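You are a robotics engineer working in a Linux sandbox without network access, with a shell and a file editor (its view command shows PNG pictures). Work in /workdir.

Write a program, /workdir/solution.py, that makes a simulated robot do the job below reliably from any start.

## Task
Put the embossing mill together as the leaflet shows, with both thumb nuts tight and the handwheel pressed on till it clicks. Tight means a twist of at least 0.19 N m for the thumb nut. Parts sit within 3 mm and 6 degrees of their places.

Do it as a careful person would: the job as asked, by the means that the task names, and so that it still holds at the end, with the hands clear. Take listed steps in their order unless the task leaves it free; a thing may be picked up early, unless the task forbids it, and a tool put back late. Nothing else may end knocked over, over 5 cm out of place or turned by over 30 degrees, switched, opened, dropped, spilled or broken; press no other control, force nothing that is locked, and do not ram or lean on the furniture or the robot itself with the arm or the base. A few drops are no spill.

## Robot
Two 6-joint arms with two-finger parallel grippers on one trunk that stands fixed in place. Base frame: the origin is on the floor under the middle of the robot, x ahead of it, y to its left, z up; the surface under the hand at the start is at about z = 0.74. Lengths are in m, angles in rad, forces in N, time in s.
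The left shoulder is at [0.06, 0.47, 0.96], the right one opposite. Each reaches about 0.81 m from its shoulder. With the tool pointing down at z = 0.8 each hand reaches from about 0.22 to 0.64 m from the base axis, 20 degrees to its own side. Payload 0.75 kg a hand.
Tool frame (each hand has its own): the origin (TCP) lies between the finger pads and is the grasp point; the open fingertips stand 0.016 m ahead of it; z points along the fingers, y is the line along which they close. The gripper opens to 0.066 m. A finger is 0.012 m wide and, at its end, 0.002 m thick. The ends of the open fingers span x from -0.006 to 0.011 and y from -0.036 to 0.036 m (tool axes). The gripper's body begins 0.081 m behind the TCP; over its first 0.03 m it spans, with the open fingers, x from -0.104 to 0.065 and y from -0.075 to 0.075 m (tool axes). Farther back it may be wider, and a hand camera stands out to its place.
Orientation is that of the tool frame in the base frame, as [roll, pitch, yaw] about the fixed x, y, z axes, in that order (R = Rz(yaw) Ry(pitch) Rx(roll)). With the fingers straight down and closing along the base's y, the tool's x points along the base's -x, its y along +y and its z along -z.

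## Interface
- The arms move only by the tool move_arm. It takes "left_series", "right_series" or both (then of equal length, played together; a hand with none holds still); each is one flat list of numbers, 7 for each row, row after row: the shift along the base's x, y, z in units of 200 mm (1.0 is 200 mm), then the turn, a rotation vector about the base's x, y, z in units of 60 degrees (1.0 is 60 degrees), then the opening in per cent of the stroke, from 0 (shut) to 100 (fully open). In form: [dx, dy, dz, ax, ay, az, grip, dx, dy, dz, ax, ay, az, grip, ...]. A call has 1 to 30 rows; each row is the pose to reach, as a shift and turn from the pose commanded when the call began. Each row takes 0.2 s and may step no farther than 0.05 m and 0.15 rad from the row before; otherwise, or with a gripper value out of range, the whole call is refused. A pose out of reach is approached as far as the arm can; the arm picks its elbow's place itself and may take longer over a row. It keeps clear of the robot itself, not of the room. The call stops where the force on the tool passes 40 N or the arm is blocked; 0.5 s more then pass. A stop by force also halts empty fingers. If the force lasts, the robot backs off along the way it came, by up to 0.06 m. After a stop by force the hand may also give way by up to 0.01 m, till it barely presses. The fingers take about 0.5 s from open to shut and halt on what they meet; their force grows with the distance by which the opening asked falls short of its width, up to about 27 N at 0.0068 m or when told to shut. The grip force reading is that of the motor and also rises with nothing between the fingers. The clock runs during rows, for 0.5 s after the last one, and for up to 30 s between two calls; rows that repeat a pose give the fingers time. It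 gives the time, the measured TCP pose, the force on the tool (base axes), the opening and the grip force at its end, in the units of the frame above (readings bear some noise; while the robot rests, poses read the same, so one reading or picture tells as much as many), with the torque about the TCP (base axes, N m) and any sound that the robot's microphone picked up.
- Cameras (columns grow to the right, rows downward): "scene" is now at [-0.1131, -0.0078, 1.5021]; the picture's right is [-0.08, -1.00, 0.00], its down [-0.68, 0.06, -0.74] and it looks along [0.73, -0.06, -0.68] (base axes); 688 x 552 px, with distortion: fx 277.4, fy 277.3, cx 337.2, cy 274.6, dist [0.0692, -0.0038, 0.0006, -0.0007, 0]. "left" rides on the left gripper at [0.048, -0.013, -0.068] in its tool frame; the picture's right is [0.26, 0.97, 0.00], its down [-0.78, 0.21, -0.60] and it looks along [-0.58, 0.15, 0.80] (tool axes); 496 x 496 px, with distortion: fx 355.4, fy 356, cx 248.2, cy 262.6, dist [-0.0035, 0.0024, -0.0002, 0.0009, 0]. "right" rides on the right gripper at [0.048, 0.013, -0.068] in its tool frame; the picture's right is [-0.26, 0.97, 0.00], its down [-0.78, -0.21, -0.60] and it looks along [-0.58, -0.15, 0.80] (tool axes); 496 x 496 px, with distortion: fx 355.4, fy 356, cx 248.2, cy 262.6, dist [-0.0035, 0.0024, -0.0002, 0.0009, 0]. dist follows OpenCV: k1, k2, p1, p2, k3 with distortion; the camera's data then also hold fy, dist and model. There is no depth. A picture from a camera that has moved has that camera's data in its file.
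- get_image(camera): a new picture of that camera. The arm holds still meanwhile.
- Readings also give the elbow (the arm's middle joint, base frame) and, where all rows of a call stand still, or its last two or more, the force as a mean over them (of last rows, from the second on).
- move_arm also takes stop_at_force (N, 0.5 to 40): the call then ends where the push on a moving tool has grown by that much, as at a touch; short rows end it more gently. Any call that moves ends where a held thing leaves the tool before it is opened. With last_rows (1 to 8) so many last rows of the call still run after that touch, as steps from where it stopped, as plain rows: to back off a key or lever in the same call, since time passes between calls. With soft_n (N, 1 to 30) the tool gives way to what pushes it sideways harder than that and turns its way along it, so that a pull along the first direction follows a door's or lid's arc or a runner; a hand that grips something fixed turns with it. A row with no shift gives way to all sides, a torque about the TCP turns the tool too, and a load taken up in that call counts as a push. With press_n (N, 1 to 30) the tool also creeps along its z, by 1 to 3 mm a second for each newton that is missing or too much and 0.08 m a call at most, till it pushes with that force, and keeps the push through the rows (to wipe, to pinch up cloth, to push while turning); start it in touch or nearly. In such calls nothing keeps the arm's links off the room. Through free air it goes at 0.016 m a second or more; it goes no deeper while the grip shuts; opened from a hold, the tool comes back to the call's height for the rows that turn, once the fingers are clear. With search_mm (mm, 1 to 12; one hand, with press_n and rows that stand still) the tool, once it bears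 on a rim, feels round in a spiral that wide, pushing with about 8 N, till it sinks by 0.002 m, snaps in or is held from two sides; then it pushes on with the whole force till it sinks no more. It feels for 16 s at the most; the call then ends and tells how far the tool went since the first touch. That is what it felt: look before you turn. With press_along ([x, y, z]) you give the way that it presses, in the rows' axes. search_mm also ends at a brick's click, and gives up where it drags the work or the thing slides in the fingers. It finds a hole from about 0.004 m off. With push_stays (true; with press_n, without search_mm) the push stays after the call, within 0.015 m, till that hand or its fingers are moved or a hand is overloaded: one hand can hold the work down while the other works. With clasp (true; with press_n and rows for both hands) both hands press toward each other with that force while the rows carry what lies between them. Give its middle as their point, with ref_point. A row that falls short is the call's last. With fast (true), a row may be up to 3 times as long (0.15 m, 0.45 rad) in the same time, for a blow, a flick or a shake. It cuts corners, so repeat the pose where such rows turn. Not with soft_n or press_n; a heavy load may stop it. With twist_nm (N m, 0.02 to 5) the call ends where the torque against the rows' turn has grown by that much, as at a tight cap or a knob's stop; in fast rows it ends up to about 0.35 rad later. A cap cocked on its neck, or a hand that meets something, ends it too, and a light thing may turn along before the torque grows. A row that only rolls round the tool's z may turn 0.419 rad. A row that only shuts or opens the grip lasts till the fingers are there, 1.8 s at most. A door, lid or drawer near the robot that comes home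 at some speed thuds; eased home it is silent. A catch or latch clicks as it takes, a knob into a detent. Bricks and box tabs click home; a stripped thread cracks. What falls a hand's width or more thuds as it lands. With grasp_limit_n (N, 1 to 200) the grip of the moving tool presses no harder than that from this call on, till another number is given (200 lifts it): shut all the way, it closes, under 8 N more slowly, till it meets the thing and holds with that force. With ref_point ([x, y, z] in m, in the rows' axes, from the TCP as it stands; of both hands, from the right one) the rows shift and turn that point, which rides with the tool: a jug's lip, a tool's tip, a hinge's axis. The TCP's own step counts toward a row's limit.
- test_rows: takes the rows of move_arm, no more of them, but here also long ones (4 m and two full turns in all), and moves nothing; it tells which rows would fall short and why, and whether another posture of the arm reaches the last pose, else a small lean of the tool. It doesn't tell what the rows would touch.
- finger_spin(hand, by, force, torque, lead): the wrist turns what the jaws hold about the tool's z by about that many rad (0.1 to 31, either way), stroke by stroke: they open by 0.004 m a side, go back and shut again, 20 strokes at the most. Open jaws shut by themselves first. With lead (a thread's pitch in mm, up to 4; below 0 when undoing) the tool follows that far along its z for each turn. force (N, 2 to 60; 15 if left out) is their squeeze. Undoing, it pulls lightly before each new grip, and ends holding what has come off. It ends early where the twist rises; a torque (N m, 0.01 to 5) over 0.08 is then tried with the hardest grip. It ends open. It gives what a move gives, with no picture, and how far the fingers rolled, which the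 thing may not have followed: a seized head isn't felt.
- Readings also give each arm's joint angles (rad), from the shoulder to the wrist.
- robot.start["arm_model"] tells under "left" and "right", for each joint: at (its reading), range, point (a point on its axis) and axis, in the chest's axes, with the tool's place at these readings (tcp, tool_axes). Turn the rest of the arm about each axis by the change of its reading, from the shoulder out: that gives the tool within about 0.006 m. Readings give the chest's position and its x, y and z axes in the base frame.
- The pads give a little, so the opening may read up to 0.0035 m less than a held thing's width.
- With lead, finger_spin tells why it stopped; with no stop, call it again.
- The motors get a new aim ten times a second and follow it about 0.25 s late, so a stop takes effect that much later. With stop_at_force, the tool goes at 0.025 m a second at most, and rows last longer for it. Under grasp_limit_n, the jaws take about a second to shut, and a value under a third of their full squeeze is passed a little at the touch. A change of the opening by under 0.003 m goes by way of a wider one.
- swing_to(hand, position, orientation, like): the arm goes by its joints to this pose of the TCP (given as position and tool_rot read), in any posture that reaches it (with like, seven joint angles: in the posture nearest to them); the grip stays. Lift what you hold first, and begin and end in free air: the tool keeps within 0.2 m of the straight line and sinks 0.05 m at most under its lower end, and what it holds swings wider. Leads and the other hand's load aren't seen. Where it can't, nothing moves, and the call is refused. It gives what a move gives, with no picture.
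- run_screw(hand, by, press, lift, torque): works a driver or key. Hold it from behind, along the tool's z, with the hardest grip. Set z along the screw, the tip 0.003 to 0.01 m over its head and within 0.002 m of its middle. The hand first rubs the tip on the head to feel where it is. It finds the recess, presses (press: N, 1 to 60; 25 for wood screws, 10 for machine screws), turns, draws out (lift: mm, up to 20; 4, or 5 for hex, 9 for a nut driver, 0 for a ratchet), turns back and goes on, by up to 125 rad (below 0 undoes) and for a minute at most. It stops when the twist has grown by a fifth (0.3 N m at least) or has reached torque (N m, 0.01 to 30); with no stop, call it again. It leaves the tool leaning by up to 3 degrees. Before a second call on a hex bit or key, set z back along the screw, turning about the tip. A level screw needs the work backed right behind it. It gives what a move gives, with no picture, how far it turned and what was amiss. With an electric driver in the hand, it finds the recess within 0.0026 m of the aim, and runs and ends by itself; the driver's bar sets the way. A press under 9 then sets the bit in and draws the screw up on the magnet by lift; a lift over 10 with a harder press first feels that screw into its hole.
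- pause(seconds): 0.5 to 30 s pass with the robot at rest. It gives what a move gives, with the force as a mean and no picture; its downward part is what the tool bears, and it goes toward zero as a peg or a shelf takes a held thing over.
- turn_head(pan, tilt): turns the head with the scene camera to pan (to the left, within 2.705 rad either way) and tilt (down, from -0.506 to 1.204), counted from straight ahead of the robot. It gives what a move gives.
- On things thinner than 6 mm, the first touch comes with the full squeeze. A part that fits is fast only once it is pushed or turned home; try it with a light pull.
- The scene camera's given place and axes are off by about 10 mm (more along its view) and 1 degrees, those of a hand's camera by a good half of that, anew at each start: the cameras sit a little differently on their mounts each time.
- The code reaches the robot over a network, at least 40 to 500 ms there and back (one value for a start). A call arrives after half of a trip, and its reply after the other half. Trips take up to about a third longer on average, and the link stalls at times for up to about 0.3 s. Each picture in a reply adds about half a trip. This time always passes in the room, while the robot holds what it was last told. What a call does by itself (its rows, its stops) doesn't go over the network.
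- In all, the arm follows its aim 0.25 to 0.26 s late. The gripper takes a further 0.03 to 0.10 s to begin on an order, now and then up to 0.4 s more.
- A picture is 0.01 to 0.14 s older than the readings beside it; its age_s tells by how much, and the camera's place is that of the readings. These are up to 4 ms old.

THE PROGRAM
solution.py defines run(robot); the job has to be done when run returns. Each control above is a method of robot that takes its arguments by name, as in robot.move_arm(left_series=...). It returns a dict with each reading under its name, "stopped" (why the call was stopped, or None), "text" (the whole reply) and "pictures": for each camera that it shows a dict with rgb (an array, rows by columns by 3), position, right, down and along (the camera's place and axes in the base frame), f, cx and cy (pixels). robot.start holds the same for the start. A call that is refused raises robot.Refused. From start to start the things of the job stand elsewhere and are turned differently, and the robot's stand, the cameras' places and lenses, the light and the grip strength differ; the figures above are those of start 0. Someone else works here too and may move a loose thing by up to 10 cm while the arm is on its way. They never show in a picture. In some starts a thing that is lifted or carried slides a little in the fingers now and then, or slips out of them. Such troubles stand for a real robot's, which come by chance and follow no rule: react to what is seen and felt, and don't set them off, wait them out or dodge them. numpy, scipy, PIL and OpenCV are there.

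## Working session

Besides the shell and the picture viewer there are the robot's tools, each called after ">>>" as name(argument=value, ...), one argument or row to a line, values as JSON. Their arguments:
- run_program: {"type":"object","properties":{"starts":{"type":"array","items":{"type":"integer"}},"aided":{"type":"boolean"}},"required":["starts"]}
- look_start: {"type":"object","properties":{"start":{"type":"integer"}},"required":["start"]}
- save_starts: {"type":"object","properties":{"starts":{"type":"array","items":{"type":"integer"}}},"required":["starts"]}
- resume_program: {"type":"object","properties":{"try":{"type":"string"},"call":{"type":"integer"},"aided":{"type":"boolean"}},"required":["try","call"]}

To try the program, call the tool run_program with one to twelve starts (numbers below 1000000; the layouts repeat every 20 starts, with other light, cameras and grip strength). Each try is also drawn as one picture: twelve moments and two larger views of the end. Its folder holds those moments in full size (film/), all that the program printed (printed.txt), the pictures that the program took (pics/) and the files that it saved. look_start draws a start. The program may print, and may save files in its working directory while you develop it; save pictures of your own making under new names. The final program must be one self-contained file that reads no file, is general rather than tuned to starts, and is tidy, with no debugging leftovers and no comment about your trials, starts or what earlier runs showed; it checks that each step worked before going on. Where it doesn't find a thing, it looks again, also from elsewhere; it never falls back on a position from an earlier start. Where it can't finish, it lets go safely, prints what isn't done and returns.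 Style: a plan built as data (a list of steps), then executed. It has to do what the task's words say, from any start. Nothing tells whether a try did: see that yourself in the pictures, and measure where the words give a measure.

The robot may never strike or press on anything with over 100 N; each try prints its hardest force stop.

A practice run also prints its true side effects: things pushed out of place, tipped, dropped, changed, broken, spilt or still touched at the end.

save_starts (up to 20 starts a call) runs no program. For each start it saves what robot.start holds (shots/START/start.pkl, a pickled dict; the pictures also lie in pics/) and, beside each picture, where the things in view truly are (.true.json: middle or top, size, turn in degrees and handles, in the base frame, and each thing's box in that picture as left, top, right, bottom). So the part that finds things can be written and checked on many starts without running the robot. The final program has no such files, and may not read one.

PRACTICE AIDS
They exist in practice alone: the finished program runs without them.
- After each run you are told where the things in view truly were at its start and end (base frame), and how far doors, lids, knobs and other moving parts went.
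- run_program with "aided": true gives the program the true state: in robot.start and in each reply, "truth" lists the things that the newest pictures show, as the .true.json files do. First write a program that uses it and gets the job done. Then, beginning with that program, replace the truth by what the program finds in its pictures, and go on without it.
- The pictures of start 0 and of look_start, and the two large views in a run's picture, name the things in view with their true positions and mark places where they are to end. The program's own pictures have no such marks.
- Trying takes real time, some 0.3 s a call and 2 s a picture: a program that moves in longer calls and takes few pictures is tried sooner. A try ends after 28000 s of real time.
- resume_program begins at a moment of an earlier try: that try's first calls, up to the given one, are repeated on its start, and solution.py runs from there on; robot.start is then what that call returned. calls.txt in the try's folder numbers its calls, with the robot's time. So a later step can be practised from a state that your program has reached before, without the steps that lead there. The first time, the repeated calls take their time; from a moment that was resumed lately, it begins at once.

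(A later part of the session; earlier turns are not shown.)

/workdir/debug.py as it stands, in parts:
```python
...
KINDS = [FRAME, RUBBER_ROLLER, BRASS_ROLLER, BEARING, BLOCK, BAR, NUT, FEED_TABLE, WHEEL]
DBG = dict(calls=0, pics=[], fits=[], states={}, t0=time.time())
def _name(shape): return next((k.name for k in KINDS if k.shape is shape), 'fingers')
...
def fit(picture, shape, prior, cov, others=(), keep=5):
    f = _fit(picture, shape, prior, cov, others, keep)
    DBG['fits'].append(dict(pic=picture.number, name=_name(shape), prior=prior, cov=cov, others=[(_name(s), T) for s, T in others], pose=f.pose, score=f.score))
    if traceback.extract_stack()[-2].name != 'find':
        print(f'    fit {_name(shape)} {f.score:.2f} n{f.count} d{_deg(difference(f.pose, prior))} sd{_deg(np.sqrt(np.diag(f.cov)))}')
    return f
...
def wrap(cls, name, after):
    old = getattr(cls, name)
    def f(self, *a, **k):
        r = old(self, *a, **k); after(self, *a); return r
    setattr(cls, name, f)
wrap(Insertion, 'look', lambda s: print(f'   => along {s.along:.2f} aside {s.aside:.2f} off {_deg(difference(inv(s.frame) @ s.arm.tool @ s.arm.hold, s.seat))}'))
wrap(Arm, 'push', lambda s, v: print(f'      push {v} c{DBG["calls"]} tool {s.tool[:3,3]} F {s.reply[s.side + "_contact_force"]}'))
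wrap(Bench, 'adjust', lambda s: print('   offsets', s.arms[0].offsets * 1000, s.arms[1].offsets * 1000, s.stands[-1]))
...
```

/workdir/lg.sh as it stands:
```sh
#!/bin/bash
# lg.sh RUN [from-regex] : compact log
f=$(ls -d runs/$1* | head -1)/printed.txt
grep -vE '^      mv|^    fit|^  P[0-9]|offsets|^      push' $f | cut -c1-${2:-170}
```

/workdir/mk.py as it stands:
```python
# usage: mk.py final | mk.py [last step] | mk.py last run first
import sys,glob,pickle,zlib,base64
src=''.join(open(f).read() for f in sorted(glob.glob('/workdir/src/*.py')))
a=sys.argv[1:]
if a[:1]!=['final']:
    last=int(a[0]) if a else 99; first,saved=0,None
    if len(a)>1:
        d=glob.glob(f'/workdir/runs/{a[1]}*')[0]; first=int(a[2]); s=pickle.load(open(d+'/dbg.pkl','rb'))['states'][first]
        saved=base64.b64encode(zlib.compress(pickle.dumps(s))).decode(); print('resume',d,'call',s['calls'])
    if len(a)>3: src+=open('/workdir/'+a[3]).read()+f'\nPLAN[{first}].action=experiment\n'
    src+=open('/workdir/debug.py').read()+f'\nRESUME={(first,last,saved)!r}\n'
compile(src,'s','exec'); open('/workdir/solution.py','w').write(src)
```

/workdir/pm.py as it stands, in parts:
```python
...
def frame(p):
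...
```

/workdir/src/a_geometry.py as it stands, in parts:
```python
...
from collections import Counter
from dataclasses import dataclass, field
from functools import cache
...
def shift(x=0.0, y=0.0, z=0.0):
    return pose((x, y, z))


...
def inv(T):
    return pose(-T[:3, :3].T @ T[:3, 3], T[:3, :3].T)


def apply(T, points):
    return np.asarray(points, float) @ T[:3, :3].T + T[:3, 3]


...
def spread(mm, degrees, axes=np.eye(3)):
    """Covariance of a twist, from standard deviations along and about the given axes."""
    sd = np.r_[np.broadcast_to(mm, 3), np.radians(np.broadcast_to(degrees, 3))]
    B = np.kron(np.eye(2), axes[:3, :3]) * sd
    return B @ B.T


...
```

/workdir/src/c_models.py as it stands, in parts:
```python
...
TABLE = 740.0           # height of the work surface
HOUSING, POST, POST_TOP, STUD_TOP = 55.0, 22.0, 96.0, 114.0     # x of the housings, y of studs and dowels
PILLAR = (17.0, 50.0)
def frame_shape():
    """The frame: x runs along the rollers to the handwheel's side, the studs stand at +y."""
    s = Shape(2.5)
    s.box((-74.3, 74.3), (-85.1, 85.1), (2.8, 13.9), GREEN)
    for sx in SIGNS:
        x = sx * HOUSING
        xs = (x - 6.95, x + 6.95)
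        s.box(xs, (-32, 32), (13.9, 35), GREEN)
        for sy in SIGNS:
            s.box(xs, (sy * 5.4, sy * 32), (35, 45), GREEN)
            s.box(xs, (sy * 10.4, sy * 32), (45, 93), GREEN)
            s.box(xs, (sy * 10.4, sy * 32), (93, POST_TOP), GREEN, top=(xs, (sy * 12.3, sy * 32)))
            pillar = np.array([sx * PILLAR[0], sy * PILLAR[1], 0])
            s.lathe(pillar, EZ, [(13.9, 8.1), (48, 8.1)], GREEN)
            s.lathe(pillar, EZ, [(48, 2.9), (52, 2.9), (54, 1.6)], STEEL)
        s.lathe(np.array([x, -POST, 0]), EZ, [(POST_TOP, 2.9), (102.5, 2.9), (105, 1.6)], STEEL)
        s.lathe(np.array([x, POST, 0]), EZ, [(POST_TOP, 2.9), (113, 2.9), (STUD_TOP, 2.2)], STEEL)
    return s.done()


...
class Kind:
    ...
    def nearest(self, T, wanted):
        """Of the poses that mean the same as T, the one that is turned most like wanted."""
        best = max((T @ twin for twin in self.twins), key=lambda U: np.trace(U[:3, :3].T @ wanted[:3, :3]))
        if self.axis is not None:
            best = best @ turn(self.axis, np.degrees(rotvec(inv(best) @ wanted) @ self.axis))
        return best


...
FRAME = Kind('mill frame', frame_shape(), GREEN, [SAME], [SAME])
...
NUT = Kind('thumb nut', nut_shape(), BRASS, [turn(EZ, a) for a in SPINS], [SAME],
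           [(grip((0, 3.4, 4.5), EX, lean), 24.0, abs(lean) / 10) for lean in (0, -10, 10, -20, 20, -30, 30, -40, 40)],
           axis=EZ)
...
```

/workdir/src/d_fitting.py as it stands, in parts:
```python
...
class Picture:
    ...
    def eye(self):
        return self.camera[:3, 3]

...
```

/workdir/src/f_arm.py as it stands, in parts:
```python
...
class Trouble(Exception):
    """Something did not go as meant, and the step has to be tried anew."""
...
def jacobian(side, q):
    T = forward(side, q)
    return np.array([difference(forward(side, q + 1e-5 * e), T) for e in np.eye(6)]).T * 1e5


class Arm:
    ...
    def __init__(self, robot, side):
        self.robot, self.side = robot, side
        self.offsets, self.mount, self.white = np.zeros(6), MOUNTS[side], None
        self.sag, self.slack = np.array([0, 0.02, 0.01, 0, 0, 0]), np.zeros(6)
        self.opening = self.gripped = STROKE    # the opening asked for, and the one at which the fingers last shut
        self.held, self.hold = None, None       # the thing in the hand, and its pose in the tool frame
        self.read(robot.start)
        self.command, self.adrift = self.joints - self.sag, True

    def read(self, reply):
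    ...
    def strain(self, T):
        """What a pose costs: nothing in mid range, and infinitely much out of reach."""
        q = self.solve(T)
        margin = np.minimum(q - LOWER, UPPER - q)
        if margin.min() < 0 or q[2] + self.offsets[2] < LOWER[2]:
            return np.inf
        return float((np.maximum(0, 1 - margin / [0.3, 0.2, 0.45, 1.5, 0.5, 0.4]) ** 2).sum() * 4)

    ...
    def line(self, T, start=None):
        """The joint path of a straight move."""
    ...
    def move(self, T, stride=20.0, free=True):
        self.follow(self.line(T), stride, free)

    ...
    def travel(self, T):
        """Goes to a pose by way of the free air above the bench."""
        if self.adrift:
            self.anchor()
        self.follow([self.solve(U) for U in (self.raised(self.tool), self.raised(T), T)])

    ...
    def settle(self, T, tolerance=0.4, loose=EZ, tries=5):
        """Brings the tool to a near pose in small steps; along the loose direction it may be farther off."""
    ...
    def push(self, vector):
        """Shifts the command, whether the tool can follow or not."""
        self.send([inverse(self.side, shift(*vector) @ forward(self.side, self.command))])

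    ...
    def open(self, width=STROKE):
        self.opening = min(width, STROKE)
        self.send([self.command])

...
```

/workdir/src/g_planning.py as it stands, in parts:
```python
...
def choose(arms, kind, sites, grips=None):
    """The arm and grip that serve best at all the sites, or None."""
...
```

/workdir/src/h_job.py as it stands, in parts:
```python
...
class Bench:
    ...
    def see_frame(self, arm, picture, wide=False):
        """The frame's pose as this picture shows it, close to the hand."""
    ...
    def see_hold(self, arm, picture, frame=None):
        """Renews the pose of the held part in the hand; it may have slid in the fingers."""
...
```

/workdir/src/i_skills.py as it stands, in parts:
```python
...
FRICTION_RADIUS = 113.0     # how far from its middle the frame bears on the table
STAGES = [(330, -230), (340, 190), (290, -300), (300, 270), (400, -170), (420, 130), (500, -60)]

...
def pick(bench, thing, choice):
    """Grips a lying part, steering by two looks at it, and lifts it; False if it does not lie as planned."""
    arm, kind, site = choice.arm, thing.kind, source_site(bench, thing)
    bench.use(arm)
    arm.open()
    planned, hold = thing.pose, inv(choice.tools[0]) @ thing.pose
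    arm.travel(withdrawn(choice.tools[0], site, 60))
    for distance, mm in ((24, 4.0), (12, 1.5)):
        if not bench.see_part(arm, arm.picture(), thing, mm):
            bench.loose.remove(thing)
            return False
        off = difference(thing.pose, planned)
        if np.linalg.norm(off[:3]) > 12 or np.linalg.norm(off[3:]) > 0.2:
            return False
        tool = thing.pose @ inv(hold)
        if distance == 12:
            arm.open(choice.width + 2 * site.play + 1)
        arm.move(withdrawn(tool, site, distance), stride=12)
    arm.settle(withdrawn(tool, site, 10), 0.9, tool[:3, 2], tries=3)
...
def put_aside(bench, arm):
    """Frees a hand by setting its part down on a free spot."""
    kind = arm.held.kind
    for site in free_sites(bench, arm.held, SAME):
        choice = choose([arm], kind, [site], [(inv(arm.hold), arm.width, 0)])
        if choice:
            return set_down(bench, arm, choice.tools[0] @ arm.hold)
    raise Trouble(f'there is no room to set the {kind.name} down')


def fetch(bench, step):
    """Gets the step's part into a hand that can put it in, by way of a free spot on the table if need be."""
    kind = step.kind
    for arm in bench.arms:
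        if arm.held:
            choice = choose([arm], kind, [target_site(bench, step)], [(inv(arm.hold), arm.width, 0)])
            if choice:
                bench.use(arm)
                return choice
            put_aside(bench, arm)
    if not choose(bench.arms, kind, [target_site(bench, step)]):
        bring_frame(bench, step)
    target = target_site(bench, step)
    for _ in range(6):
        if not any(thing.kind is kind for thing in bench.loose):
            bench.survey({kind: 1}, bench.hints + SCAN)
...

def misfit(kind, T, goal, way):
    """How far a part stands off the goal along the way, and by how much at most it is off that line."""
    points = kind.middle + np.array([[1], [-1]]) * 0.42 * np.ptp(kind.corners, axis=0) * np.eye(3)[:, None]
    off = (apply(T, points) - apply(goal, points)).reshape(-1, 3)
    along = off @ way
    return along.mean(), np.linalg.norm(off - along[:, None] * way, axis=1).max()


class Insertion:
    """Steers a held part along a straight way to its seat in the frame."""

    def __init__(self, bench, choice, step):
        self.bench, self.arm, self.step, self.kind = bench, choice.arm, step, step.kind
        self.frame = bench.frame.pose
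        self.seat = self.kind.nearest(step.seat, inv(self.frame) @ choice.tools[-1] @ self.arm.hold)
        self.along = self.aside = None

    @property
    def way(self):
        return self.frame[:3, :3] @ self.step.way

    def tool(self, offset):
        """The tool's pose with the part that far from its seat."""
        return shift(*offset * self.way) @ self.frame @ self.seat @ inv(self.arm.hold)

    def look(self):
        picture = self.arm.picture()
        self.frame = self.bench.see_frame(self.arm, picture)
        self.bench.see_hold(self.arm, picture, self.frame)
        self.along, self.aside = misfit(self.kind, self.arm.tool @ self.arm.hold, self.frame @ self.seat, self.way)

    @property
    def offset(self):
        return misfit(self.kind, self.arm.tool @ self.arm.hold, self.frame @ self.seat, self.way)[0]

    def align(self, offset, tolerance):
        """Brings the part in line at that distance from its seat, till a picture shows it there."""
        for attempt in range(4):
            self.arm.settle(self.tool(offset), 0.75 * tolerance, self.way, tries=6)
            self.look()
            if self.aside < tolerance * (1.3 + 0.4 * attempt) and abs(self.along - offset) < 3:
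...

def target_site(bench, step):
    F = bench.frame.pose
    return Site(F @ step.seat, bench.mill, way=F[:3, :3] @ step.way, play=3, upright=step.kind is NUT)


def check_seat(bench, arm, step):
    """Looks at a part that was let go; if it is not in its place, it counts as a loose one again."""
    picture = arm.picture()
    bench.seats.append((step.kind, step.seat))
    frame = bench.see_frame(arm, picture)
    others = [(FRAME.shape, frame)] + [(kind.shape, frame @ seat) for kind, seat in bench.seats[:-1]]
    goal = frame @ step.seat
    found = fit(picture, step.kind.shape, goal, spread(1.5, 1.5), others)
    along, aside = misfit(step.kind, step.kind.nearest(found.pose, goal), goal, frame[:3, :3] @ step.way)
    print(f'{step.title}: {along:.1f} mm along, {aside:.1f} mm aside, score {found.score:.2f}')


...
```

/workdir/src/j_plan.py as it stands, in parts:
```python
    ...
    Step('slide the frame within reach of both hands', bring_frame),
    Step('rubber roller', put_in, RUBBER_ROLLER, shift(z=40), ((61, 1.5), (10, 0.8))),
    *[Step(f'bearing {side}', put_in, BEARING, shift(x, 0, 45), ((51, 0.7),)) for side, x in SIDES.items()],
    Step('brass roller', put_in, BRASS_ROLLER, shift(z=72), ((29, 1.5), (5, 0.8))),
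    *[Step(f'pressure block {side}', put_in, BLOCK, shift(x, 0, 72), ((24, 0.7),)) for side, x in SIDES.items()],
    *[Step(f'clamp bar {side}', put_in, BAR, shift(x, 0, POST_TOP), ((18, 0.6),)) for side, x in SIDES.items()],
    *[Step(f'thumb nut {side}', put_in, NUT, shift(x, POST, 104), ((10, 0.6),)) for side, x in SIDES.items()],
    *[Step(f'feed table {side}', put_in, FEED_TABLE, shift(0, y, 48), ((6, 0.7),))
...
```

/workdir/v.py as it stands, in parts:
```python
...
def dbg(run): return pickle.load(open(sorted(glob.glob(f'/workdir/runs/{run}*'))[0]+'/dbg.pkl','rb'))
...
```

```bash
cd /workdir; grep -nE "^  P|=> along|mv contact|push" runs/019_start0/printed.txt | awk -F: '$1>0' | tail -95 | head -42 | cut -c1-150
```

```text
368:  P60 right call 260 tool [ 502.71 -404.29  911.2 ] w 19.4
372:  P61 right call 263 tool [290.04  12.71 886.65] w 19.4
376:   => along 44.59 aside 2.88 off [-2.62 -1.1  44.59 -0.56 -0.22  0.18]
383:  P62 right call 270 tool [292.17  10.73 868.42] w 19.4
387:   => along 26.61 aside 0.09 off [-0.01 -0.02 26.61 -0.17  0.26 -0.19]
388:      mv contact r c271 err [ 1.03  0.55  3.29  0.14 -0.01 -0.2 ] F [1.1, 1.5, 2.1] w 19.4
389:      push [-1.49 -0.9  -1.51] c272 tool [291.93  10.45 858.89] F [2.3, 3.5, 1.6]
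390:      mv contact r c273 err [-0.08  0.24  3.83  0.08 -0.09 -0.02] F [0.8, 0.4, 7.4] w 19.4
391:  P63 right call 274 tool [292.15  11.19 842.6 ] w 19.4
395:   => along 0.59 aside 0.42 off [-0.18  0.39  0.59  0.02  0.25 -0.11]
397:  P64 right call 279 tool [292.69  10.63 884.63] w 65.4
404:  P65 right call 283 tool [ 523.55 -346.02  839.63] w 65.4
407:  P66 right call 285 tool [ 514.31 -344.41  802.2 ] w 65.4
418:  P67 right call 296 tool [ 509.55 -343.45  910.33] w 19.6
422:  P68 right call 298 tool [375.36 -63.54 885.74] w 19.6
426:   => along 43.92 aside 3.08 off [-2.93  0.19 43.92  0.21 -0.3   0.38]
432:  P69 right call 304 tool [376.83 -65.88 869.33] w 19.6
436:   => along 27.51 aside 0.94 off [-0.62  0.48 27.51 -0.12 -0.41 -0.31]
443:  P70 right call 311 tool [377.15 -66.61 869.09] w 19.6
447:   => along 27.61 aside 0.16 off [ 0.05  0.07 27.61 -0.08  0.08  0.3 ]
448:      mv contact r c312 err [-0.1  -0.13  0.41  0.02 -0.1   0.02] F [1.4, 1.2, 1.7] w 19.6
449:      mv contact r c313 err [ 0.11  0.05  3.15  0.12 -0.24  0.09] F [0.3, 0.0, 10.6] w 19.6
450:  P71 right call 314 tool [377.06 -66.52 841.64] w 19.6
454:   => along 0.88 aside 0.26 off [-0.14  0.23  0.88  0.1   0.16  0.01]
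456:  P72 right call 319 tool [378.28 -67.9  879.31] w 65.7
463:  P73 right call 322 tool [ 588.48 -291.8   831.06] w 65.7
466:  P74 right call 324 tool [ 582.7  -290.38  791.35] w 65.7
476:  P75 right call 334 tool [ 579.86 -290.77  897.  ] w 15.0
480:  P76 right call 336 tool [306.87  20.5  886.19] w 15.0
484:   => along 36.02 aside 2.12 off [-0.82 -1.83 36.02  0.29 -0.41 -0.36]
491:  P77 right call 343 tool [307.3   21.52 871.97] w 15.0
497:   => along 22.10 aside 1.34 off [-0.88 -1.03 22.1  -0.5   0.32 -0.04]
504:  P78 right call 350 tool [308.55  21.19 872.65] w 15.0
508:   => along 22.72 aside 0.36 off [-0.21  0.06 22.72 -0.21  0.   -0.31]
509:      mv contact r c351 err [ 1.83  2.57  6.37  0.64 -0.27 -0.2 ] F [0.3, -0.2, 9.3] w 15.0
510:      push [-1.51 -1.49 -1.51] c352 tool [309.92  23.69 867.12] F [1.6, 5.2, 11.4]
511:      push [-1.51 -1.49 -1.51] c353 tool [309.77  23.62 866.6 ] F [3.5, 6.3, 12.0]
512:      push [-1.51 -1.49 -1.51] c354 tool [308.56  21.82 865.71] F [2.9, 7.1, 10.4]
513:      push [-0.34 -1.49 -1.51] c355 tool [307.9   20.21 858.82] F [5.6, 11.1, 7.2]
514:      mv contact r c356 err [-0.06 -0.16  4.89  0.65 -0.2  -0.29] F [-3.5, -7.8, 5.8] w 15.1
515:  P79 right call 357 tool [308.39  20.95 851.83] w 15.1
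519:   => along 2.24 aside 0.48 off [-0.29  0.34  2.24  0.47  0.39  0.23]
```

```bash
cd /workdir; python3 v.py 019_start0 72:248n 78:110 80:110 80:110n
```

```text
(no output)
```

View /workdir/pics/m.png

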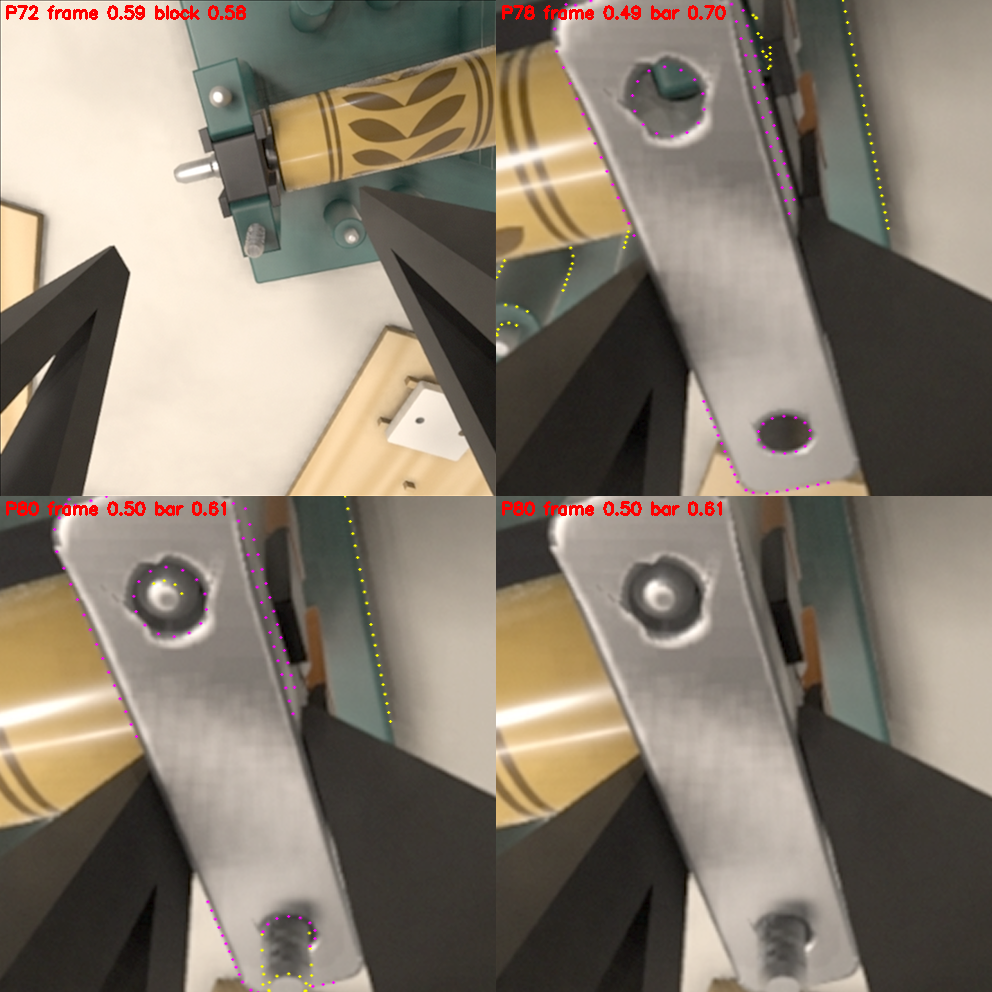

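```bash
cd /workdir; sed -n 455,530p runs/019_start0/printed.txt | grep -vE "mv |push" | cut -c1-150; python3 -c "
import json
d=json.load(open('shots/0/pics/000_scene.true.json')) if 0 else None
import glob
f=glob.glob('shots/0/pics/*scene*.true.json')[0]
d=json.load(open(f))
for t in (d if isinstance(d,list) else d.get('things',d)): print({k:v for k,v in t.items() if k!='box'})
" | cut -c1-200
```

```text
  P72 right call 319 tool [378.28 -67.9  879.31] w 65.7
    fit mill frame 0.59 n370 d[-0.31  0.05  0.09  0.09  0.14 -0.05] sd[0.25 0.21 0.51 0.15 0.14 0.15]
    fit pressure block 0.58 n137 d[ 0.23 -0.16 -0.38 -0.41 -0.1   0.18] sd[0.4  0.29 0.93 0.82 0.97 0.55]
pressure block by the handwheel: -0.4 mm along, 0.3 mm aside, score 0.58
=== step 8 clamp bar far from the handwheel: call 319, 609 s real, 72 s cpu
 pick clamp bar at [ 581.46 -290.65  752.84] by right cost 2.8 grip [ 0.  -3.4 18.5] leans [0, 0]
  P73 right call 322 tool [ 588.48 -291.8   831.06] w 65.7
    fit clamp bar 0.70 n187 d[-1.75  1.21 -1.78 -0.15 -0.09  0.23] sd[0.33 0.12 0.81 0.64 0.68 0.27]
  P74 right call 324 tool [ 582.7  -290.38  791.35] w 65.7
    fit clamp bar 0.56 n192 d[-1.05 -0.28  2.26  0.04 -0.27 -0.59] sd[0.23 0.12 0.52 0.65 0.62 0.29]
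   shut 15.0 26.8
  P75 right call 334 tool [ 579.86 -290.77  897.  ] w 15.0
    fit clamp bar 0.62 n132 d[ 0.37 -0.78  0.59 -0.44 -0.07  0.48] sd[0.18 0.16 0.32 0.98 0.56 0.33]
    fit clamp bar 0.75 n131 d[-1.85  0.13  3.25 -0.09  1.2  -0.27] sd[0.17 0.12 0.36 0.85 0.58 0.23]
  P76 right call 336 tool [306.87  20.5  886.19] w 15.0
    fit mill frame 0.49 n450 d[-0.01  1.4  -0.83  0.48  0.32  0.21] sd[0.23 0.19 0.37 0.2  0.21 0.16]
    fit clamp bar 0.68 n131 d[-0.07 -0.02  0.17 -0.12  0.15 -0.22] sd[0.16 0.11 0.31 0.79 0.56 0.25]
    fit clamp bar 0.69 n131 d[-0.17 -0.04  0.38 -0.3   0.38 -0.25] sd[0.19 0.11 0.36 0.81 0.58 0.25]
   => along 36.02 aside 2.12 off [-0.82 -1.83 36.02  0.29 -0.41 -0.36]
  P77 right call 343 tool [307.3   21.52 871.97] w 15.0
    fit mill frame 0.47 n346 d[-0.29  0.54 -0.75  0.27  0.24  0.28] sd[0.27 0.21 0.42 0.24 0.26 0.18]
    fit mill frame 0.47 n347 d[-0.27  0.55 -0.75  0.27  0.23  0.3 ] sd[0.27 0.21 0.42 0.24 0.27 0.18]
    fit mill frame 0.47 n347 d[-0.27  0.55 -0.75  0.27  0.23  0.31] sd[0.27 0.21 0.42 0.24 0.27 0.18]
    fit clamp bar 0.67 n131 d[-0.04 -0.02  0.11 -0.13  0.03  0.03] sd[0.16 0.11 0.3  0.82 0.58 0.27]
    fit clamp bar 0.67 n131 d[-0.09 -0.02  0.23 -0.21  0.17 -0.01] sd[0.19 0.12 0.36 0.84 0.62 0.28]
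   => along 22.10 aside 1.34 off [-0.88 -1.03 22.1  -0.5   0.32 -0.04]
  P78 right call 350 tool [308.55  21.19 872.65] w 15.0
    fit mill frame 0.49 n370 d[-0.02 -0.02 -0.64  0.29  0.23  0.13] sd[0.26 0.2  0.41 0.22 0.26 0.17]
    fit clamp bar 0.70 n131 d[-0.07  0.02  0.1   0.05  0.16 -0.06] sd[0.16 0.11 0.29 0.78 0.54 0.25]
    fit clamp bar 0.70 n131 d[-0.11  0.01  0.18 -0.03  0.25 -0.08] sd[0.18 0.11 0.35 0.81 0.57 0.25]
   => along 22.72 aside 0.36 off [-0.21  0.06 22.72 -0.21  0.   -0.31]
  P79 right call 357 tool [308.39  20.95 851.83] w 15.1
    fit mill frame 0.50 n275 d[-0.34 -0.05 -1.12  0.28  0.19 -0.09] sd[0.27 0.21 0.35 0.24 0.23 0.16]
    fit clamp bar 0.53 n123 d[ 0.05  0.14 -0.1  -0.08 -0.03  0.42] sd[0.17 0.13 0.37 0.86 0.76 0.33]
    fit clamp bar 0.58 n121 d[ 0.48  0.3  -1.23  1.02 -1.79  0.57] sd[0.2  0.13 0.5  0.95 0.95 0.34]
   => along 2.24 aside 0.48 off [-0.29  0.34  2.24  0.47  0.39  0.23]
  P80 right call 359 tool [308.67  21.33 850.43] w 15.1
    fit mill frame 0.50 n274 d[-0.19  0.54 -1.12  0.43  0.3  -0.09] sd[0.24 0.19 0.29 0.19 0.17 0.14]
    fit clamp bar 0.54 n121 d[ 0.07 -0.09  0.23  0.03 -0.1  -0.02] sd[0.17 0.15 0.39 0.85 0.73 0.38]
    fit clamp bar 0.61 n121 d[-0.17 -0.21  1.09 -0.21  0.42 -0.19] sd[0.2  0.13 0.4  0.89 0.68 0.31]
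   => along 1.74 aside 0.59 off [-0.47  0.28  1.74  0.06  0.29 -0.17]
{'name': 'mill frame', 'centre': [0.528, -0.072, 0.797], 'size': [0.15, 0.172, 0.114], 'yaw': -82.0, 'tilt': 0, 'foot_top_z': [0.74, 0.854]}
{'name': 'rubber roller', 'centre': [0.676, 0.172, 0.764], 'size': [0.032, 0.032, 0.128], 'yaw': -180.0, 'tilt': 90, 'foot_top_z': [0.748, 0.78]}
{'name': 'brass roller', 'centre': [0.606, 0.161, 0.764], 'size': [0.032, 0.032, 0.148], 'yaw': -180.0, 'tilt': 90, 'foot_top_z': [0.748, 0.78]}
{'name': 'bronze bearing', 'centre': [0.495, -0.225, 0.762], 'size': [0.021, 0.03, 0.027], 'yaw': -90.0, 'tilt': 0, 'foot_top_z': [0.748, 0.775]}
{'name': 'pressure block', 'centre': [0.495, -0.34, 0.76], 'size': [0.021, 0.03, 0.023], 'yaw': -90.0, 'tilt': 0, 'foot_top_z': [0.748, 0.771]}
{'name': 'clamp bar', 'centre': [0.58, -0.23, 0.758], 'size': [0.016, 0.064, 0.008], 'yaw': -90.0, 'tilt': 0, 'foot_top_z': [0.754, 0.762]}
{'name': 'feed table', 'centre': [0.509, 0.226, 0.758], 'size': [0.058, 0.056, 0.008], 'yaw': -90.0, 'tilt': 0, 'foot_top_z': [0.754, 0.762]}
{'name': 'bronze bearing', 'centre': [0.495, -0.282, 0.762], 'size': [0.021, 0.03, 0.027], 'yaw': -90.0, 'tilt': 0, 'foot_top_z': [0.748, 0.775]}
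{'name': 'pressure block', 'centre': [0.495, -0.397, 0.76], 'size': [0.021, 0.03, 0.023], 'yaw': -90.0, 'tilt': 0, 'foot_top_z': [0.748, 0.771]}
{'name': 'clamp bar', 'centre': [0.58, -0.285, 0.758], 'size': [0.016, 0.064, 0.008], 'yaw': -90.0, 'tilt': 0, 'foot_top_z': [0.754, 0.762]}
{'name': 'feed table', 'centre': [0.509, 0.116, 0.758], 'size': [0.058, 0.056, 0.008], 'yaw': -90.0, 'tilt': 0, 'foot_top_z': [0.754, 0.762]}
{'name': 'thumb nut', 'centre': [0.665, -0.232, 0.755], 'size': [0.025, 0.025, 0.015], 'yaw': 90.0, 'tilt': 0, 'foot_top_z': [0.748, 0.763]}
{'name': 'thumb nut', 'centre': [0.665, -0.294, 0.755], 'size': [0.025, 0.025, 0.015], 'yaw': 90.0, 'tilt': 0, 'foot_top_z': [0.748, 0.763]}
{'name': 'handwheel', 'centre': [0.619, -0.381, 0.774], 'size': [0.052, 0.052, 0.023], 'yaw': 0.0, 'tilt': 90, 'foot_top_z': [0.747, 0.801]}
{'name': 'bearing board', 'centre': [0.58, -0.31, 0.749], 'size': [0.24, 0.26, 0.018], 'yaw': -90.0, 'tilt': 0, 'foot_top_z': [0.74, 0.758]}
{'name': 'roller board', 'centre': [0.584, 0.171, 0.747], 'size': [0.24, 0.26, 0.014], 'yaw': -90.0, 'tilt': 0, 'foot_top_z': [0.74, 0.754]}
```

```bash
cd /workdir; cat > ed.py <<'EOF'
def sub(f,a,b,n=1):
    f=path(f); s=open(f).read(); assert s.count(a)>=1,(f,a); open(f,'w').write(s.replace(a,b) if n==0 else s.replace(a,b,n))
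def between(f,a,b,new):
    f=path(f); s=open(f).read(); i=s.index(a); j=s.index(b,i) if b else len(s); open(f,'w').write(s[:i]+new+s[j:])
def path(f):
    import glob
    return glob.glob(f'/workdir/src/{f}_*.py')[0] if len(f)==1 else '/workdir/'+f
EOF
python3 - <<'EOF'
from ed import *
sub('c','55.0, 22.0, 96.0, 114.0','55.0, 22.0, 96.0, 116.0')
sub('c','(113, 2.9), (STUD_TOP','(115, 2.9), (STUD_TOP')
between('i','def misfit(','def target_site(','''def misfit(kind, T, goal, way):
    """How far the ends of a part stand off the goal along the way, and by how much at most they are off that line."""
    points = kind.middle + np.array([[1], [-1]]) * 0.42 * np.ptp(kind.corners, axis=0) * np.eye(3)[:, None]
    off = (apply(T, points) - apply(goal, points)).reshape(-1, 3)
    along = off @ way
    return along, np.linalg.norm(off - along[:, None] * way, axis=1).max()


class Insertion:
    """Steers a held part along a straight way to its seat in the frame."""

    def __init__(self, bench, choice, step):
        self.bench, self.arm, self.step, self.kind = bench, choice.arm, step, step.kind
        self.frame = bench.frame.pose
        self.seat = self.kind.nearest(step.seat, inv(self.frame) @ choice.tools[-1] @ self.arm.hold)

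    @property
    def way(self):
        return self.frame[:3, :3] @ self.step.way

    @property
    def misfit(self):
        return misfit(self.kind, self.arm.tool @ self.arm.hold, self.frame @ self.seat, self.way)

    @property
    def offset(self):
        return self.misfit[0].mean()

    def tool(self, offset):
        """The tool's pose with the part that far from its seat."""
        return shift(*offset * self.way) @ self.frame @ self.seat @ inv(self.arm.hold)

    def look(self):
        picture = self.arm.picture()
        self.frame = self.bench.see_frame(self.arm, picture)
        self.bench.see_hold(self.arm, picture, self.frame)

    def approach(self):
        self.arm.travel(self.tool(self.step.contacts[0][0] + 18))
        self.look()

    def align(self, offset, tolerance):
        """Brings the part in line at that distance from its seat, and checks it in a picture."""
        for attempt in range(3):
            self.arm.settle(self.tool(offset), 0.75 * tolerance, self.way, tries=6)
            self.look()
            if self.misfit[1] < tolerance * (1.4 + 0.5 * attempt) and abs(self.offset - offset) < 3:
                return

    def sink(self, depth, patience):
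        """Advances the part till it is that far from its seat; while it stands on a rim, it is slid toward its line."""
        self.arm.move(self.tool(depth), stride=3.5, free=False)
        pressed = 0
        while self.offset > depth and pressed < patience:
            before, aside = self.offset, (self.frame @ self.seat - self.arm.tool @ self.arm.hold)[:3, 3]
            aside -= self.way * (aside @ self.way)
            self.arm.push(np.clip(aside * (1.5 if pressed else 0.8), -1.5, 1.5) - self.way * (1.8 if pressed < 3 else 0.4))
            pressed = pressed + 1 if before - self.offset < 0.5 else 0
        return self.offset <= depth

    def back_off(self, contact):
        self.arm.move(self.tool(contact + 9), stride=6, free=False)
        self.look()

    def enter(self, contact, tolerance):
        """Gets the part past the place where it first meets its guides."""
        for _ in range(4):
            self.align(contact + 4, tolerance)
            if self.sink(max(contact - 4.5, 3), patience=6):
                return
            self.back_off(contact)
        raise Trouble(f'the {self.kind.name} does not go in')

    def home(self):
        self.sink(-2.5, patience=2)
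        self.look()
        return self.misfit[0].max() < SEATED

    def run(self):
        self.approach()
        for contact in self.step.contacts:
            self.enter(*contact)
        for _ in range(3):
            if self.home():
                return
            self.back_off(contact[0])
            self.enter(*contact)
        if not self.home():
            raise Trouble(f'the {self.kind.name} sticks {self.offset:.1f} mm short of its seat')


''')
sub('i',"STAGES = ","SEATED = 2.9                # a part that is seen this near its seat, and goes no farther, is home\nSTAGES = ")
sub('i',"{along:.1f} mm along","{along.mean():.1f} ({along.max():.1f}) mm along")
sub('i',"""        choice = choose([arm], kind, [site], [(inv(arm.hold), arm.width, 0)])
""","""        choice = choose([arm], kind, [replace(site, floor=TABLE - 6)], [(inv(arm.hold), arm.width, 0)])
""")
sub('a','dataclass, field','dataclass, field, replace')
sub('i',"""            choice = choose([arm], kind, [target_site(bench, step)], [(inv(arm.hold), arm.width, 0)])
            if choice:
""","""            choice = choose([arm], kind, [target_site(bench, step)], [(arm.grip, arm.width, 0)])
            if choice and arm.strain(choice.tools[0] @ inv(arm.grip) @ inv(kind.nearest(arm.hold, inv(arm.grip)))) < 12:
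""")
sub('i',"    bench.loose.remove(thing)\n    arm.move(shift(z=15)","    arm.grip = choice.grip\n    bench.loose.remove(thing)\n    arm.move(shift(z=15)")
sub('f',"        self.read(robot.start)\n","        self.grip = None                        # the tool's pose on that thing, as it was planned\n        self.read(robot.start)\n")
sub('j','(10, 0.8)','(8, 0.7)'); sub('j','(5, 0.8)','(7, 0.7)'); sub('j','((18, 0.6),)','((20, 0.6),)'); sub('j','((10, 0.6),)','((12, 0.6),)')
sub('debug.py',"print(f'   => along {s.along:.2f} aside {s.aside:.2f}","print(f'   => along {s.offset:.2f} ({s.misfit[0].max():.1f}) aside {s.misfit[1]:.2f}")
sub('debug.py',"DBG = dict(calls=0,","DBG = dict(log=[], calls=0,")
sub('debug.py',"wrap(Arm, 'push'","wrap(Arm, 'answered', lambda s, *a: DBG['log'].append((DBG['calls'], s.side, s.joints, s.command, s.reply[s.side + '_contact_force'], s.reply[s.side + '_wrist_torque'], s.held and s.held.kind.name)))\nwrap(Arm, 'push'")
EOF
python3 mk.py 9 019_start0 8
```

```text
resume /workdir/runs/019_start0 call 319
```

```bash
cd /workdir; cat > e1.py <<'EOF'

def experiment(bench, step):
    choice = fetch(bench, step)
    arm, insertion = choice.arm, Insertion(bench, choice, step)
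    insertion.approach()
    insertion.align(16, 0.6)
    insertion.sink(6, patience=3)
    insertion.look()
    print('MARK', DBG['calls'], arm.joints)
    T = arm.tool @ arm.hold
    arm.held = None
    for by in (6.3, 12.6):
        reply = bench.robot.finger_spin(hand=arm.side, by=by, force=15, torque=0.25, lead=1)
        arm.read(reply); print(arm.joints, arm.width, reply['t'])
        picture = arm.picture()
        F = bench.see_frame(arm, picture)
        found = fit(picture, NUT.shape, T, spread((1, 1, 3), 2), [(FRAME.shape, F)] + [(k.shape, F @ s) for k, s in bench.seats])
        T = found.pose
        print('NUT', (inv(F) @ T)[:3, 3], 'tool', (inv(F) @ arm.tool)[:3, 3])
EOF
sed -i 's/PLAN\[{first}\].action=experiment/PLAN[{last}].action=experiment/' mk.py; python3 mk.py 10 019_start0 8 e1.py
```

```text
resume /workdir/runs/019_start0 call 319
```

>>> resume_program(
  try="019_start0",
  call=319,
)

```text
start 0: the program ran to its end; ended at 863 s after 132 calls; force stops 0; side effects: em nut is still touched; picture: runs/020_start0/film.png
truly, at the start (base frame, m): mill frame middle [0.528, -0.072, 0.797], turned -82.0 degrees; rubber roller middle [0.676, 0.172, 0.764], turned -180.0 degrees; brass roller middle [0.606, 0.161, 0.764], turned -180.0 degrees; bronze bearing middle [0.495, -0.225, 0.762], turned -90.0 degrees; pressure block middle [0.495, -0.34, 0.76], turned -90.0 degrees; clamp bar middle [0.58, -0.23, 0.758], turned -90.0 degrees; feed table middle [0.509, 0.226, 0.758], turned -90.0 degrees; bronze bearing middle [0.495, -0.282, 0.762], turned -90.0 degrees; pressure block middle [0.495, -0.397, 0.76], turned -90.0 degrees; clamp bar middle [0.58, -0.285, 0.758], turned -90.0 degrees; feed table middle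 [0.509, 0.116, 0.758], turned -90.0 degrees; thumb nut middle [0.665, -0.232, 0.755], turned 90.0 degrees; thumb nut middle [0.665, -0.294, 0.755], turned 90.0 degrees; handwheel middle [0.619, -0.381, 0.774], turned 0.0 degrees; bearing board middle [0.58, -0.31, 0.749], turned -90.0 degrees; roller board middle [0.584, 0.171, 0.747], turned -90.0 degrees
truly, at the end (base frame, m): mill frame middle [0.333, -0.027, 0.797], turned -57.0 degrees; rubber roller middle [0.333, -0.027, 0.78], turned -147.0 degrees; brass roller middle [0.338, -0.035, 0.812], turned -147.0 degrees; bronze bearing middle [0.303, 0.02, 0.799], turned -57.0 degrees; pressure block middle [0.362, -0.073, 0.824], turned -57.0 degrees; clamp bar middle [0.363, -0.073, 0.84], turned -57.0 degrees; feed table middle [0.506, 0.227, 0.758], turned -90.0 degrees; pressure block middle [0.303, 0.019, 0.824], turned 122.0 degrees; clamp bar middle [0.303, 0.019, 0.84], turned -57.0 degrees; feed table middle [0.506, 0.117, 0.758], turned -90.0 degrees; thumb nut middle [0.664, -0.232, 0.755], turned 90.0 degrees; thumb nut middle [0.322, 0.031, 0.857], turned 144.0 degrees; handwheel middle [0.618, -0.382, 0.774], turned 0.0 degrees; roller board middle [0.581, 0.172, 0.747], turned -90.0 degrees; bearing board middle [0.579, -0.31, 0.749], turned -90.0 degrees
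 F [1.4, 2.6, 0.7] w 22.1
      mv r c440 err [-0.63  0.2  -0.88  0.04  0.16  0.38] F [1.9, 4.3, -0.6] w 22.1
      mv r c441 err [-0.57 -0.77 -0.03 -0.18  0.18 -0.16] F [-1.8, -3.8, -3.2] w 22.1
      mv r c442 err [ 0.62 -0.19  0.98 -0.07 -0.21 -0.  ] F [-1.2, -2.3, -1.9] w 22.1
      mv r c443 err [ 0.68  1.87  1.06  0.5  -0.19 -0.02] F [1.7, 6.4, 0.2] w 22.1
  P23 right call 444 tool [321.77  31.31 879.08] w 22.1
    fit mill frame 0.56 n318 d[-0.01  0.33 -0.03  0.24  0.29  0.08] sd[0.29 0.24 0.51 0.23 0.19 0.18]
    fit thumb nut 0.62 n82 d[-0.04 -0.    0.04  0.02  0.04  0.01] sd[0.36 0.23 0.36 0.8  0.66 1.17]
    fit thumb nut 0.63 n81 d[-0.19 -0.06  0.18 -0.06  0.2   0.03] sd[0.64 0.31 0.62 0.91 0.9  1.17]
   => along 16.17 (16.2) aside 2.14 off [-1.4   1.62 16.17  0.29  0.23 -0.11]
      mv contact r c445 err [ 0.57  0.01  0.09  0.19 -0.14 -0.12] F [1.8, 1.6, 1.4] w 22.1
      push [-0.5  -0.05 -1.8 ] c446 tool [321.5   29.12 868.11] F [2.4, 4.1, 8.3]
  P24 right call 447 tool [321.5   29.12 868.11] w 22.1
    fit mill frame 0.59 n247 d[-0.16  0.26 -1.22  0.2   0.36 -0.16] sd[0.35 0.28 0.61 0.32 0.27 0.23]
    fit thumb nut 0.65 n81 d[-0.03  0.01 -0.11  0.02  0.4  -0.  ] sd[0.34 0.22 0.36 0.8  0.68 1.17]
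    fit thumb nut 0.65 n81 d[-0.1  -0.05 -0.12 -0.19  0.69 -0.01] sd[0.58 0.29 0.58 0.9  0.86 1.17]
   => along 6.31 (6.4) aside 0.47 off [ 0.35 -0.24  6.31 -0.1   0.27  0.04]
MARK 447 [1.08 0.84 0.88 0.03 1.38 0.52]
   reply finger_spin ['fingers rolled: 3.822', 'strokes: 8', 'stopped: the arm has no room for the strokes'] the arm has no room for the strokes
[1.08 0.86 0.85 0.04 1.41 2.61] 23.0 826.5
  P25 right call 449 tool [321.81  29.72 867.47] w 23.0
    fit mill frame 0.53 n635 d[ 0.12  1.08 -1.2   0.69 -0.16  0.23] sd[0.11 0.12 0.25 0.14 0.14 0.09]
    fit thumb nut 0.49 n84 d[-0.87  0.05 -0.05  1.15 -0.79 -0.02] sd[0.36 0.54 0.64 1.07 1.33 2.  ]
NUT [-54.79  21.77 109.85] tool [-54.73  21.53 128.02]
   reply finger_spin ['fingers rolled: 2.007', 'strokes: 4', 'stopped: the arm has no room for the strokes'] the arm has no room for the strokes
[1.08 0.86 0.85 0.05 1.42 2.59] 24.2 862.6
  P26 right call 451 tool [320.94  29.2  868.84] w 24.2
    fit mill frame 0.52 n622 d[-1.01 -1.16 -2.96  0.46 -0.16  0.19] sd[0.11 0.12 0.27 0.2  0.16 0.1 ]
    fit thumb nut 0.56 n91 d[-0.78  0.11 -0.37  0.66 -0.5  -0.01] sd[0.3  0.43 0.56 0.81 1.13 2.  ]
NUT [-55.73  23.03 111.46] tool [-55.13  22.34 131.37]
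END 451 calls, 27 pictures, 457 s real, 17 s cpu
```

```bash
cd /workdir; ./lg.sh 020_start0 | head -60; grep -n "finger_spin" runs/020_start0/calls.txt | cut -c1-400; python3 v.py 020_start0 20:130 24:130 25:130 26:130n
```

```text
=== step 8 clamp bar far from the handwheel: call 319, 288 s real, 1 s cpu
 pick clamp bar at [ 581.46 -290.65  752.84] by right cost 2.8 grip [ 0.  -3.4 18.5] leans [0, 0]
   shut 14.9 27.4
   => along 39.77 (39.9) aside 2.77 off [-2.36 -0.67 39.77  0.26 -0.12 -0.67]
   => along 23.97 (24.0) aside 0.57 off [-0.32  0.4  23.97 -0.11 -0.12 -0.14]
   => along 2.16 (2.3) aside 0.77 off [ 0.37  0.5   2.16 -0.34  0.52  0.33]
clamp bar far from the handwheel: 0.1 (0.1) mm along, 0.7 mm aside, score 0.60
=== step 9 clamp bar by the handwheel: call 350, 313 s real, 5 s cpu
 pick clamp bar at [ 581.19 -235.43  754.01] by right cost 3.5 grip [ 0.  -3.4 18.5] leans [0, 0]
   shut 15.0 27.2
   => along 38.78 (38.8) aside 3.88 off [-2.88  2.58 38.78  0.13 -0.2   0.03]
   => along 23.73 (23.8) aside 0.60 off [ 0.03  0.58 23.73  0.13  0.49 -0.17]
   => along 1.05 (1.4) aside 0.37 off [ 0.15  0.2   1.05 -0.68  0.57  0.17]
clamp bar by the handwheel: -0.1 (-0.1) mm along, 1.0 mm aside, score 0.61
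=== step 10 thumb nut far from the handwheel: call 381, 339 s real, 9 s cpu
 pick thumb nut at [ 663.56 -300.16  755.07] by right cost 3.7 grip [ 0.    5.68 20.7 ] leans [20, 20]
   shut 24.299999999999997 27.1
 pick thumb nut at [ 330.25 -229.27  747.52] by right cost 1.8 grip [ 0.   0.  20.5] leans [0, 0]
   shut 22.1 27.2
   => along 23.28 (23.3) aside 3.53 off [-2.1  -2.84 23.28 -0.31 -0.24 -0.05]
   => along 13.95 (14.0) aside 2.54 off [ 1.92 -1.6  13.95 -0.32  0.1   0.36]
   => along 16.67 (16.7) aside 1.24 off [-0.69  0.96 16.67  0.22  0.17 -0.55]
   => along 16.17 (16.2) aside 2.14 off [-1.4   1.62 16.17  0.29  0.23 -0.11]
   => along 6.31 (6.4) aside 0.47 off [ 0.35 -0.24  6.31 -0.1   0.27  0.04]
MARK 447 [1.08 0.84 0.88 0.03 1.38 0.52]
   reply finger_spin ['fingers rolled: 3.822', 'strokes: 8', 'stopped: the arm has no room for the strokes'] the arm has no room for the strokes
[1.08 0.86 0.85 0.04 1.41 2.61] 23.0 826.5
NUT [-54.79  21.77 109.85] tool [-54.73  21.53 128.02]
   reply finger_spin ['fingers rolled: 2.007', 'strokes: 4', 'stopped: the arm has no room for the strokes'] the arm has no room for the strokes
[1.08 0.86 0.85 0.05 1.42 2.59] 24.2 862.6
NUT [-55.73  23.03 111.46] tool [-55.13  22.34 131.37]
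END 451 calls, 27 pictures, 457 s real, 17 s cpu
448:448 826.5 s finger_spin
450:450 862.6 s finger_spin
```

View /workdir/pics/m.png

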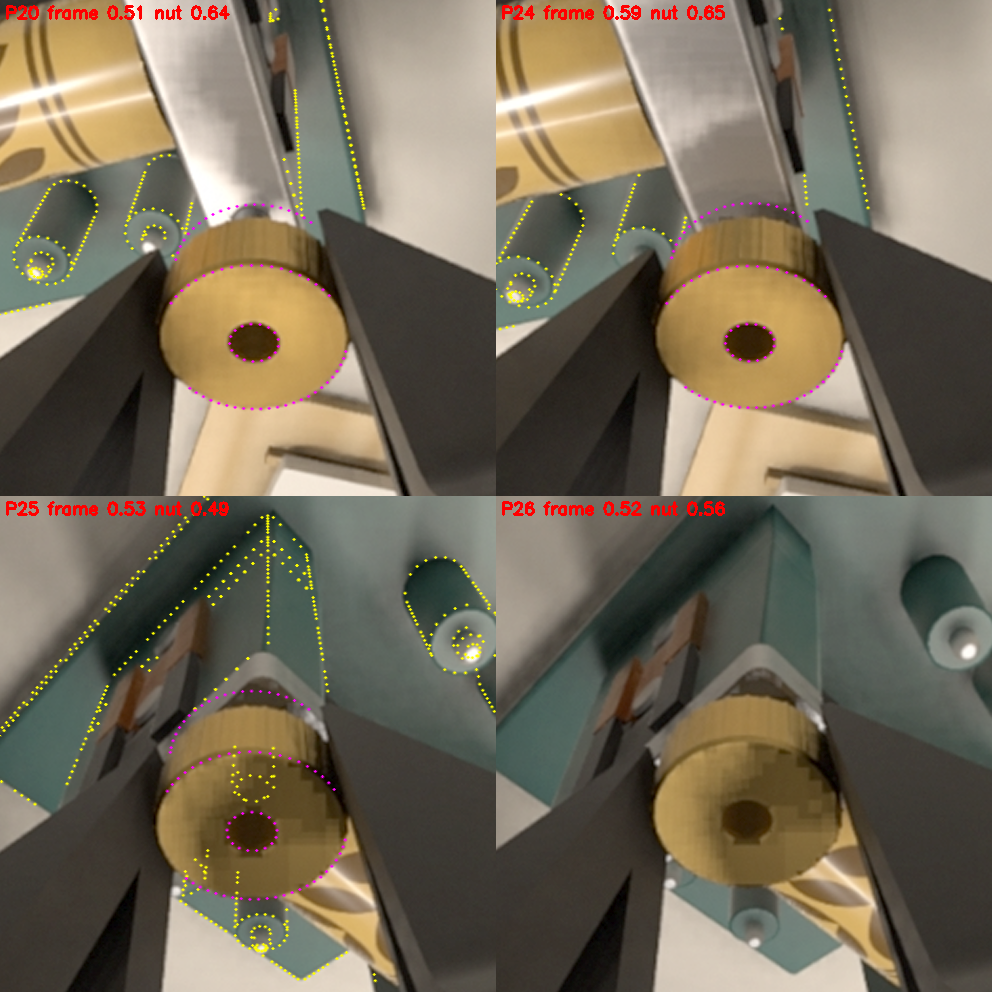

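```bash
cd /workdir; cat > t4.py <<'EOF'
from v import *
D=dbg('020_start0')
L=[l for l in D['log'] if l[1]=='right']
lead=np.array([l[3]-l[2] for l in L]); tau=np.array([jacobian('right',l[2]).T@np.r_[np.array(l[4])/1000,l[5]] for l in L])
near=[i for i in range(1,len(L)) if np.abs(L[i][2]-L[i-1][2]).max()<0.05]
dl=np.array([lead[i]-lead[i-1] for i in near]); dt=np.array([tau[i]-tau[i-1] for i in near])
for j in range(6):
    k=(dl[:,j]@dt[:,j])/(dl[:,j]@dl[:,j]); print(j,round(k,1),'corr',round(np.corrcoef(dl[:,j],dt[:,j])[0,1],2),'sd lead',round(dl[:,j].std()*1000,1),'sd tau',round(dt[:,j].std(),2),'res',round((dt[:,j]-k*dl[:,j]).std(),2))
for l in L[-8:]: print(l[0],(l[3]-l[2])*1000,l[4],l[5],l[3])
print(D['states'].keys())
EOF
python3 t4.py
```

```text
0 16.9 corr 0.09 sd lead 2.2 sd tau 0.42 res 0.42
1 -71.5 corr -0.41 sd lead 8.3 sd tau 1.5 res 1.37
2 -135.8 corr -0.59 sd lead 6.6 sd tau 1.52 res 1.22
3 4.1 corr 0.1 sd lead 3.3 sd tau 0.13 res 0.13
4 -42.3 corr -0.25 sd lead 5.5 sd tau 0.93 res 0.9
5 -0.5 corr -0.07 sd lead 5.1 sd tau 0.04 res 0.04
438 [-1.53 -6.84 -9.7  -0.67  3.68 -2.9 ] [-1.9, -4.5, 0.5] [0.12, 0.0, -0.02] [1.08 0.83 0.84 0.03 1.42 0.52]
439 [ -1.85  -7.49 -12.     3.99   3.78  -4.66] [1.4, 2.6, 0.7] [-0.08, 0.13, 0.0] [1.08 0.83 0.84 0.04 1.42 0.52]
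440 [ -1.76 -15.93 -20.1    0.76   5.4    2.59] [1.9, 4.3, -0.6] [-0.12, 0.04, 0.01] [1.08 0.82 0.83 0.04 1.42 0.52]
441 [ -1.45 -24.38 -20.58  -5.35   1.32   6.  ] [-1.8, -3.8, -3.2] [0.16, -0.01, 0.01] [1.08 0.81 0.83 0.03 1.42 0.53]
442 [  1.74 -23.71 -18.15  -1.26  -5.51  -0.41] [-1.2, -2.3, -1.9] [-0.04, 0.06, 0.01] [1.09 0.81 0.83 0.03 1.41 0.52]
443 [  1.64 -17.05  -8.76   2.5    0.67  -0.5 ] [1.7, 6.4, 0.2] [-0.12, 0.0, -0.02] [1.09 0.82 0.84 0.04 1.41 0.52]
445 [ -1.01  -3.37 -14.11  -1.51   7.07  -1.9 ] [1.8, 1.6, 1.4] [-0.1, 0.07, 0.0] [1.08 0.83 0.87 0.03 1.39 0.52]
446 [-0.31 -3.97 -9.91 -1.53  1.9  -1.34] [2.4, 4.1, 8.3] [-0.15, 0.12, 0.03] [1.08 0.83 0.87 0.03 1.38 0.52]
dict_keys([0, 1, 2, 3, 4, 5, 6, 7, 8, 9, 10, 11, 12, 13, 14])
```

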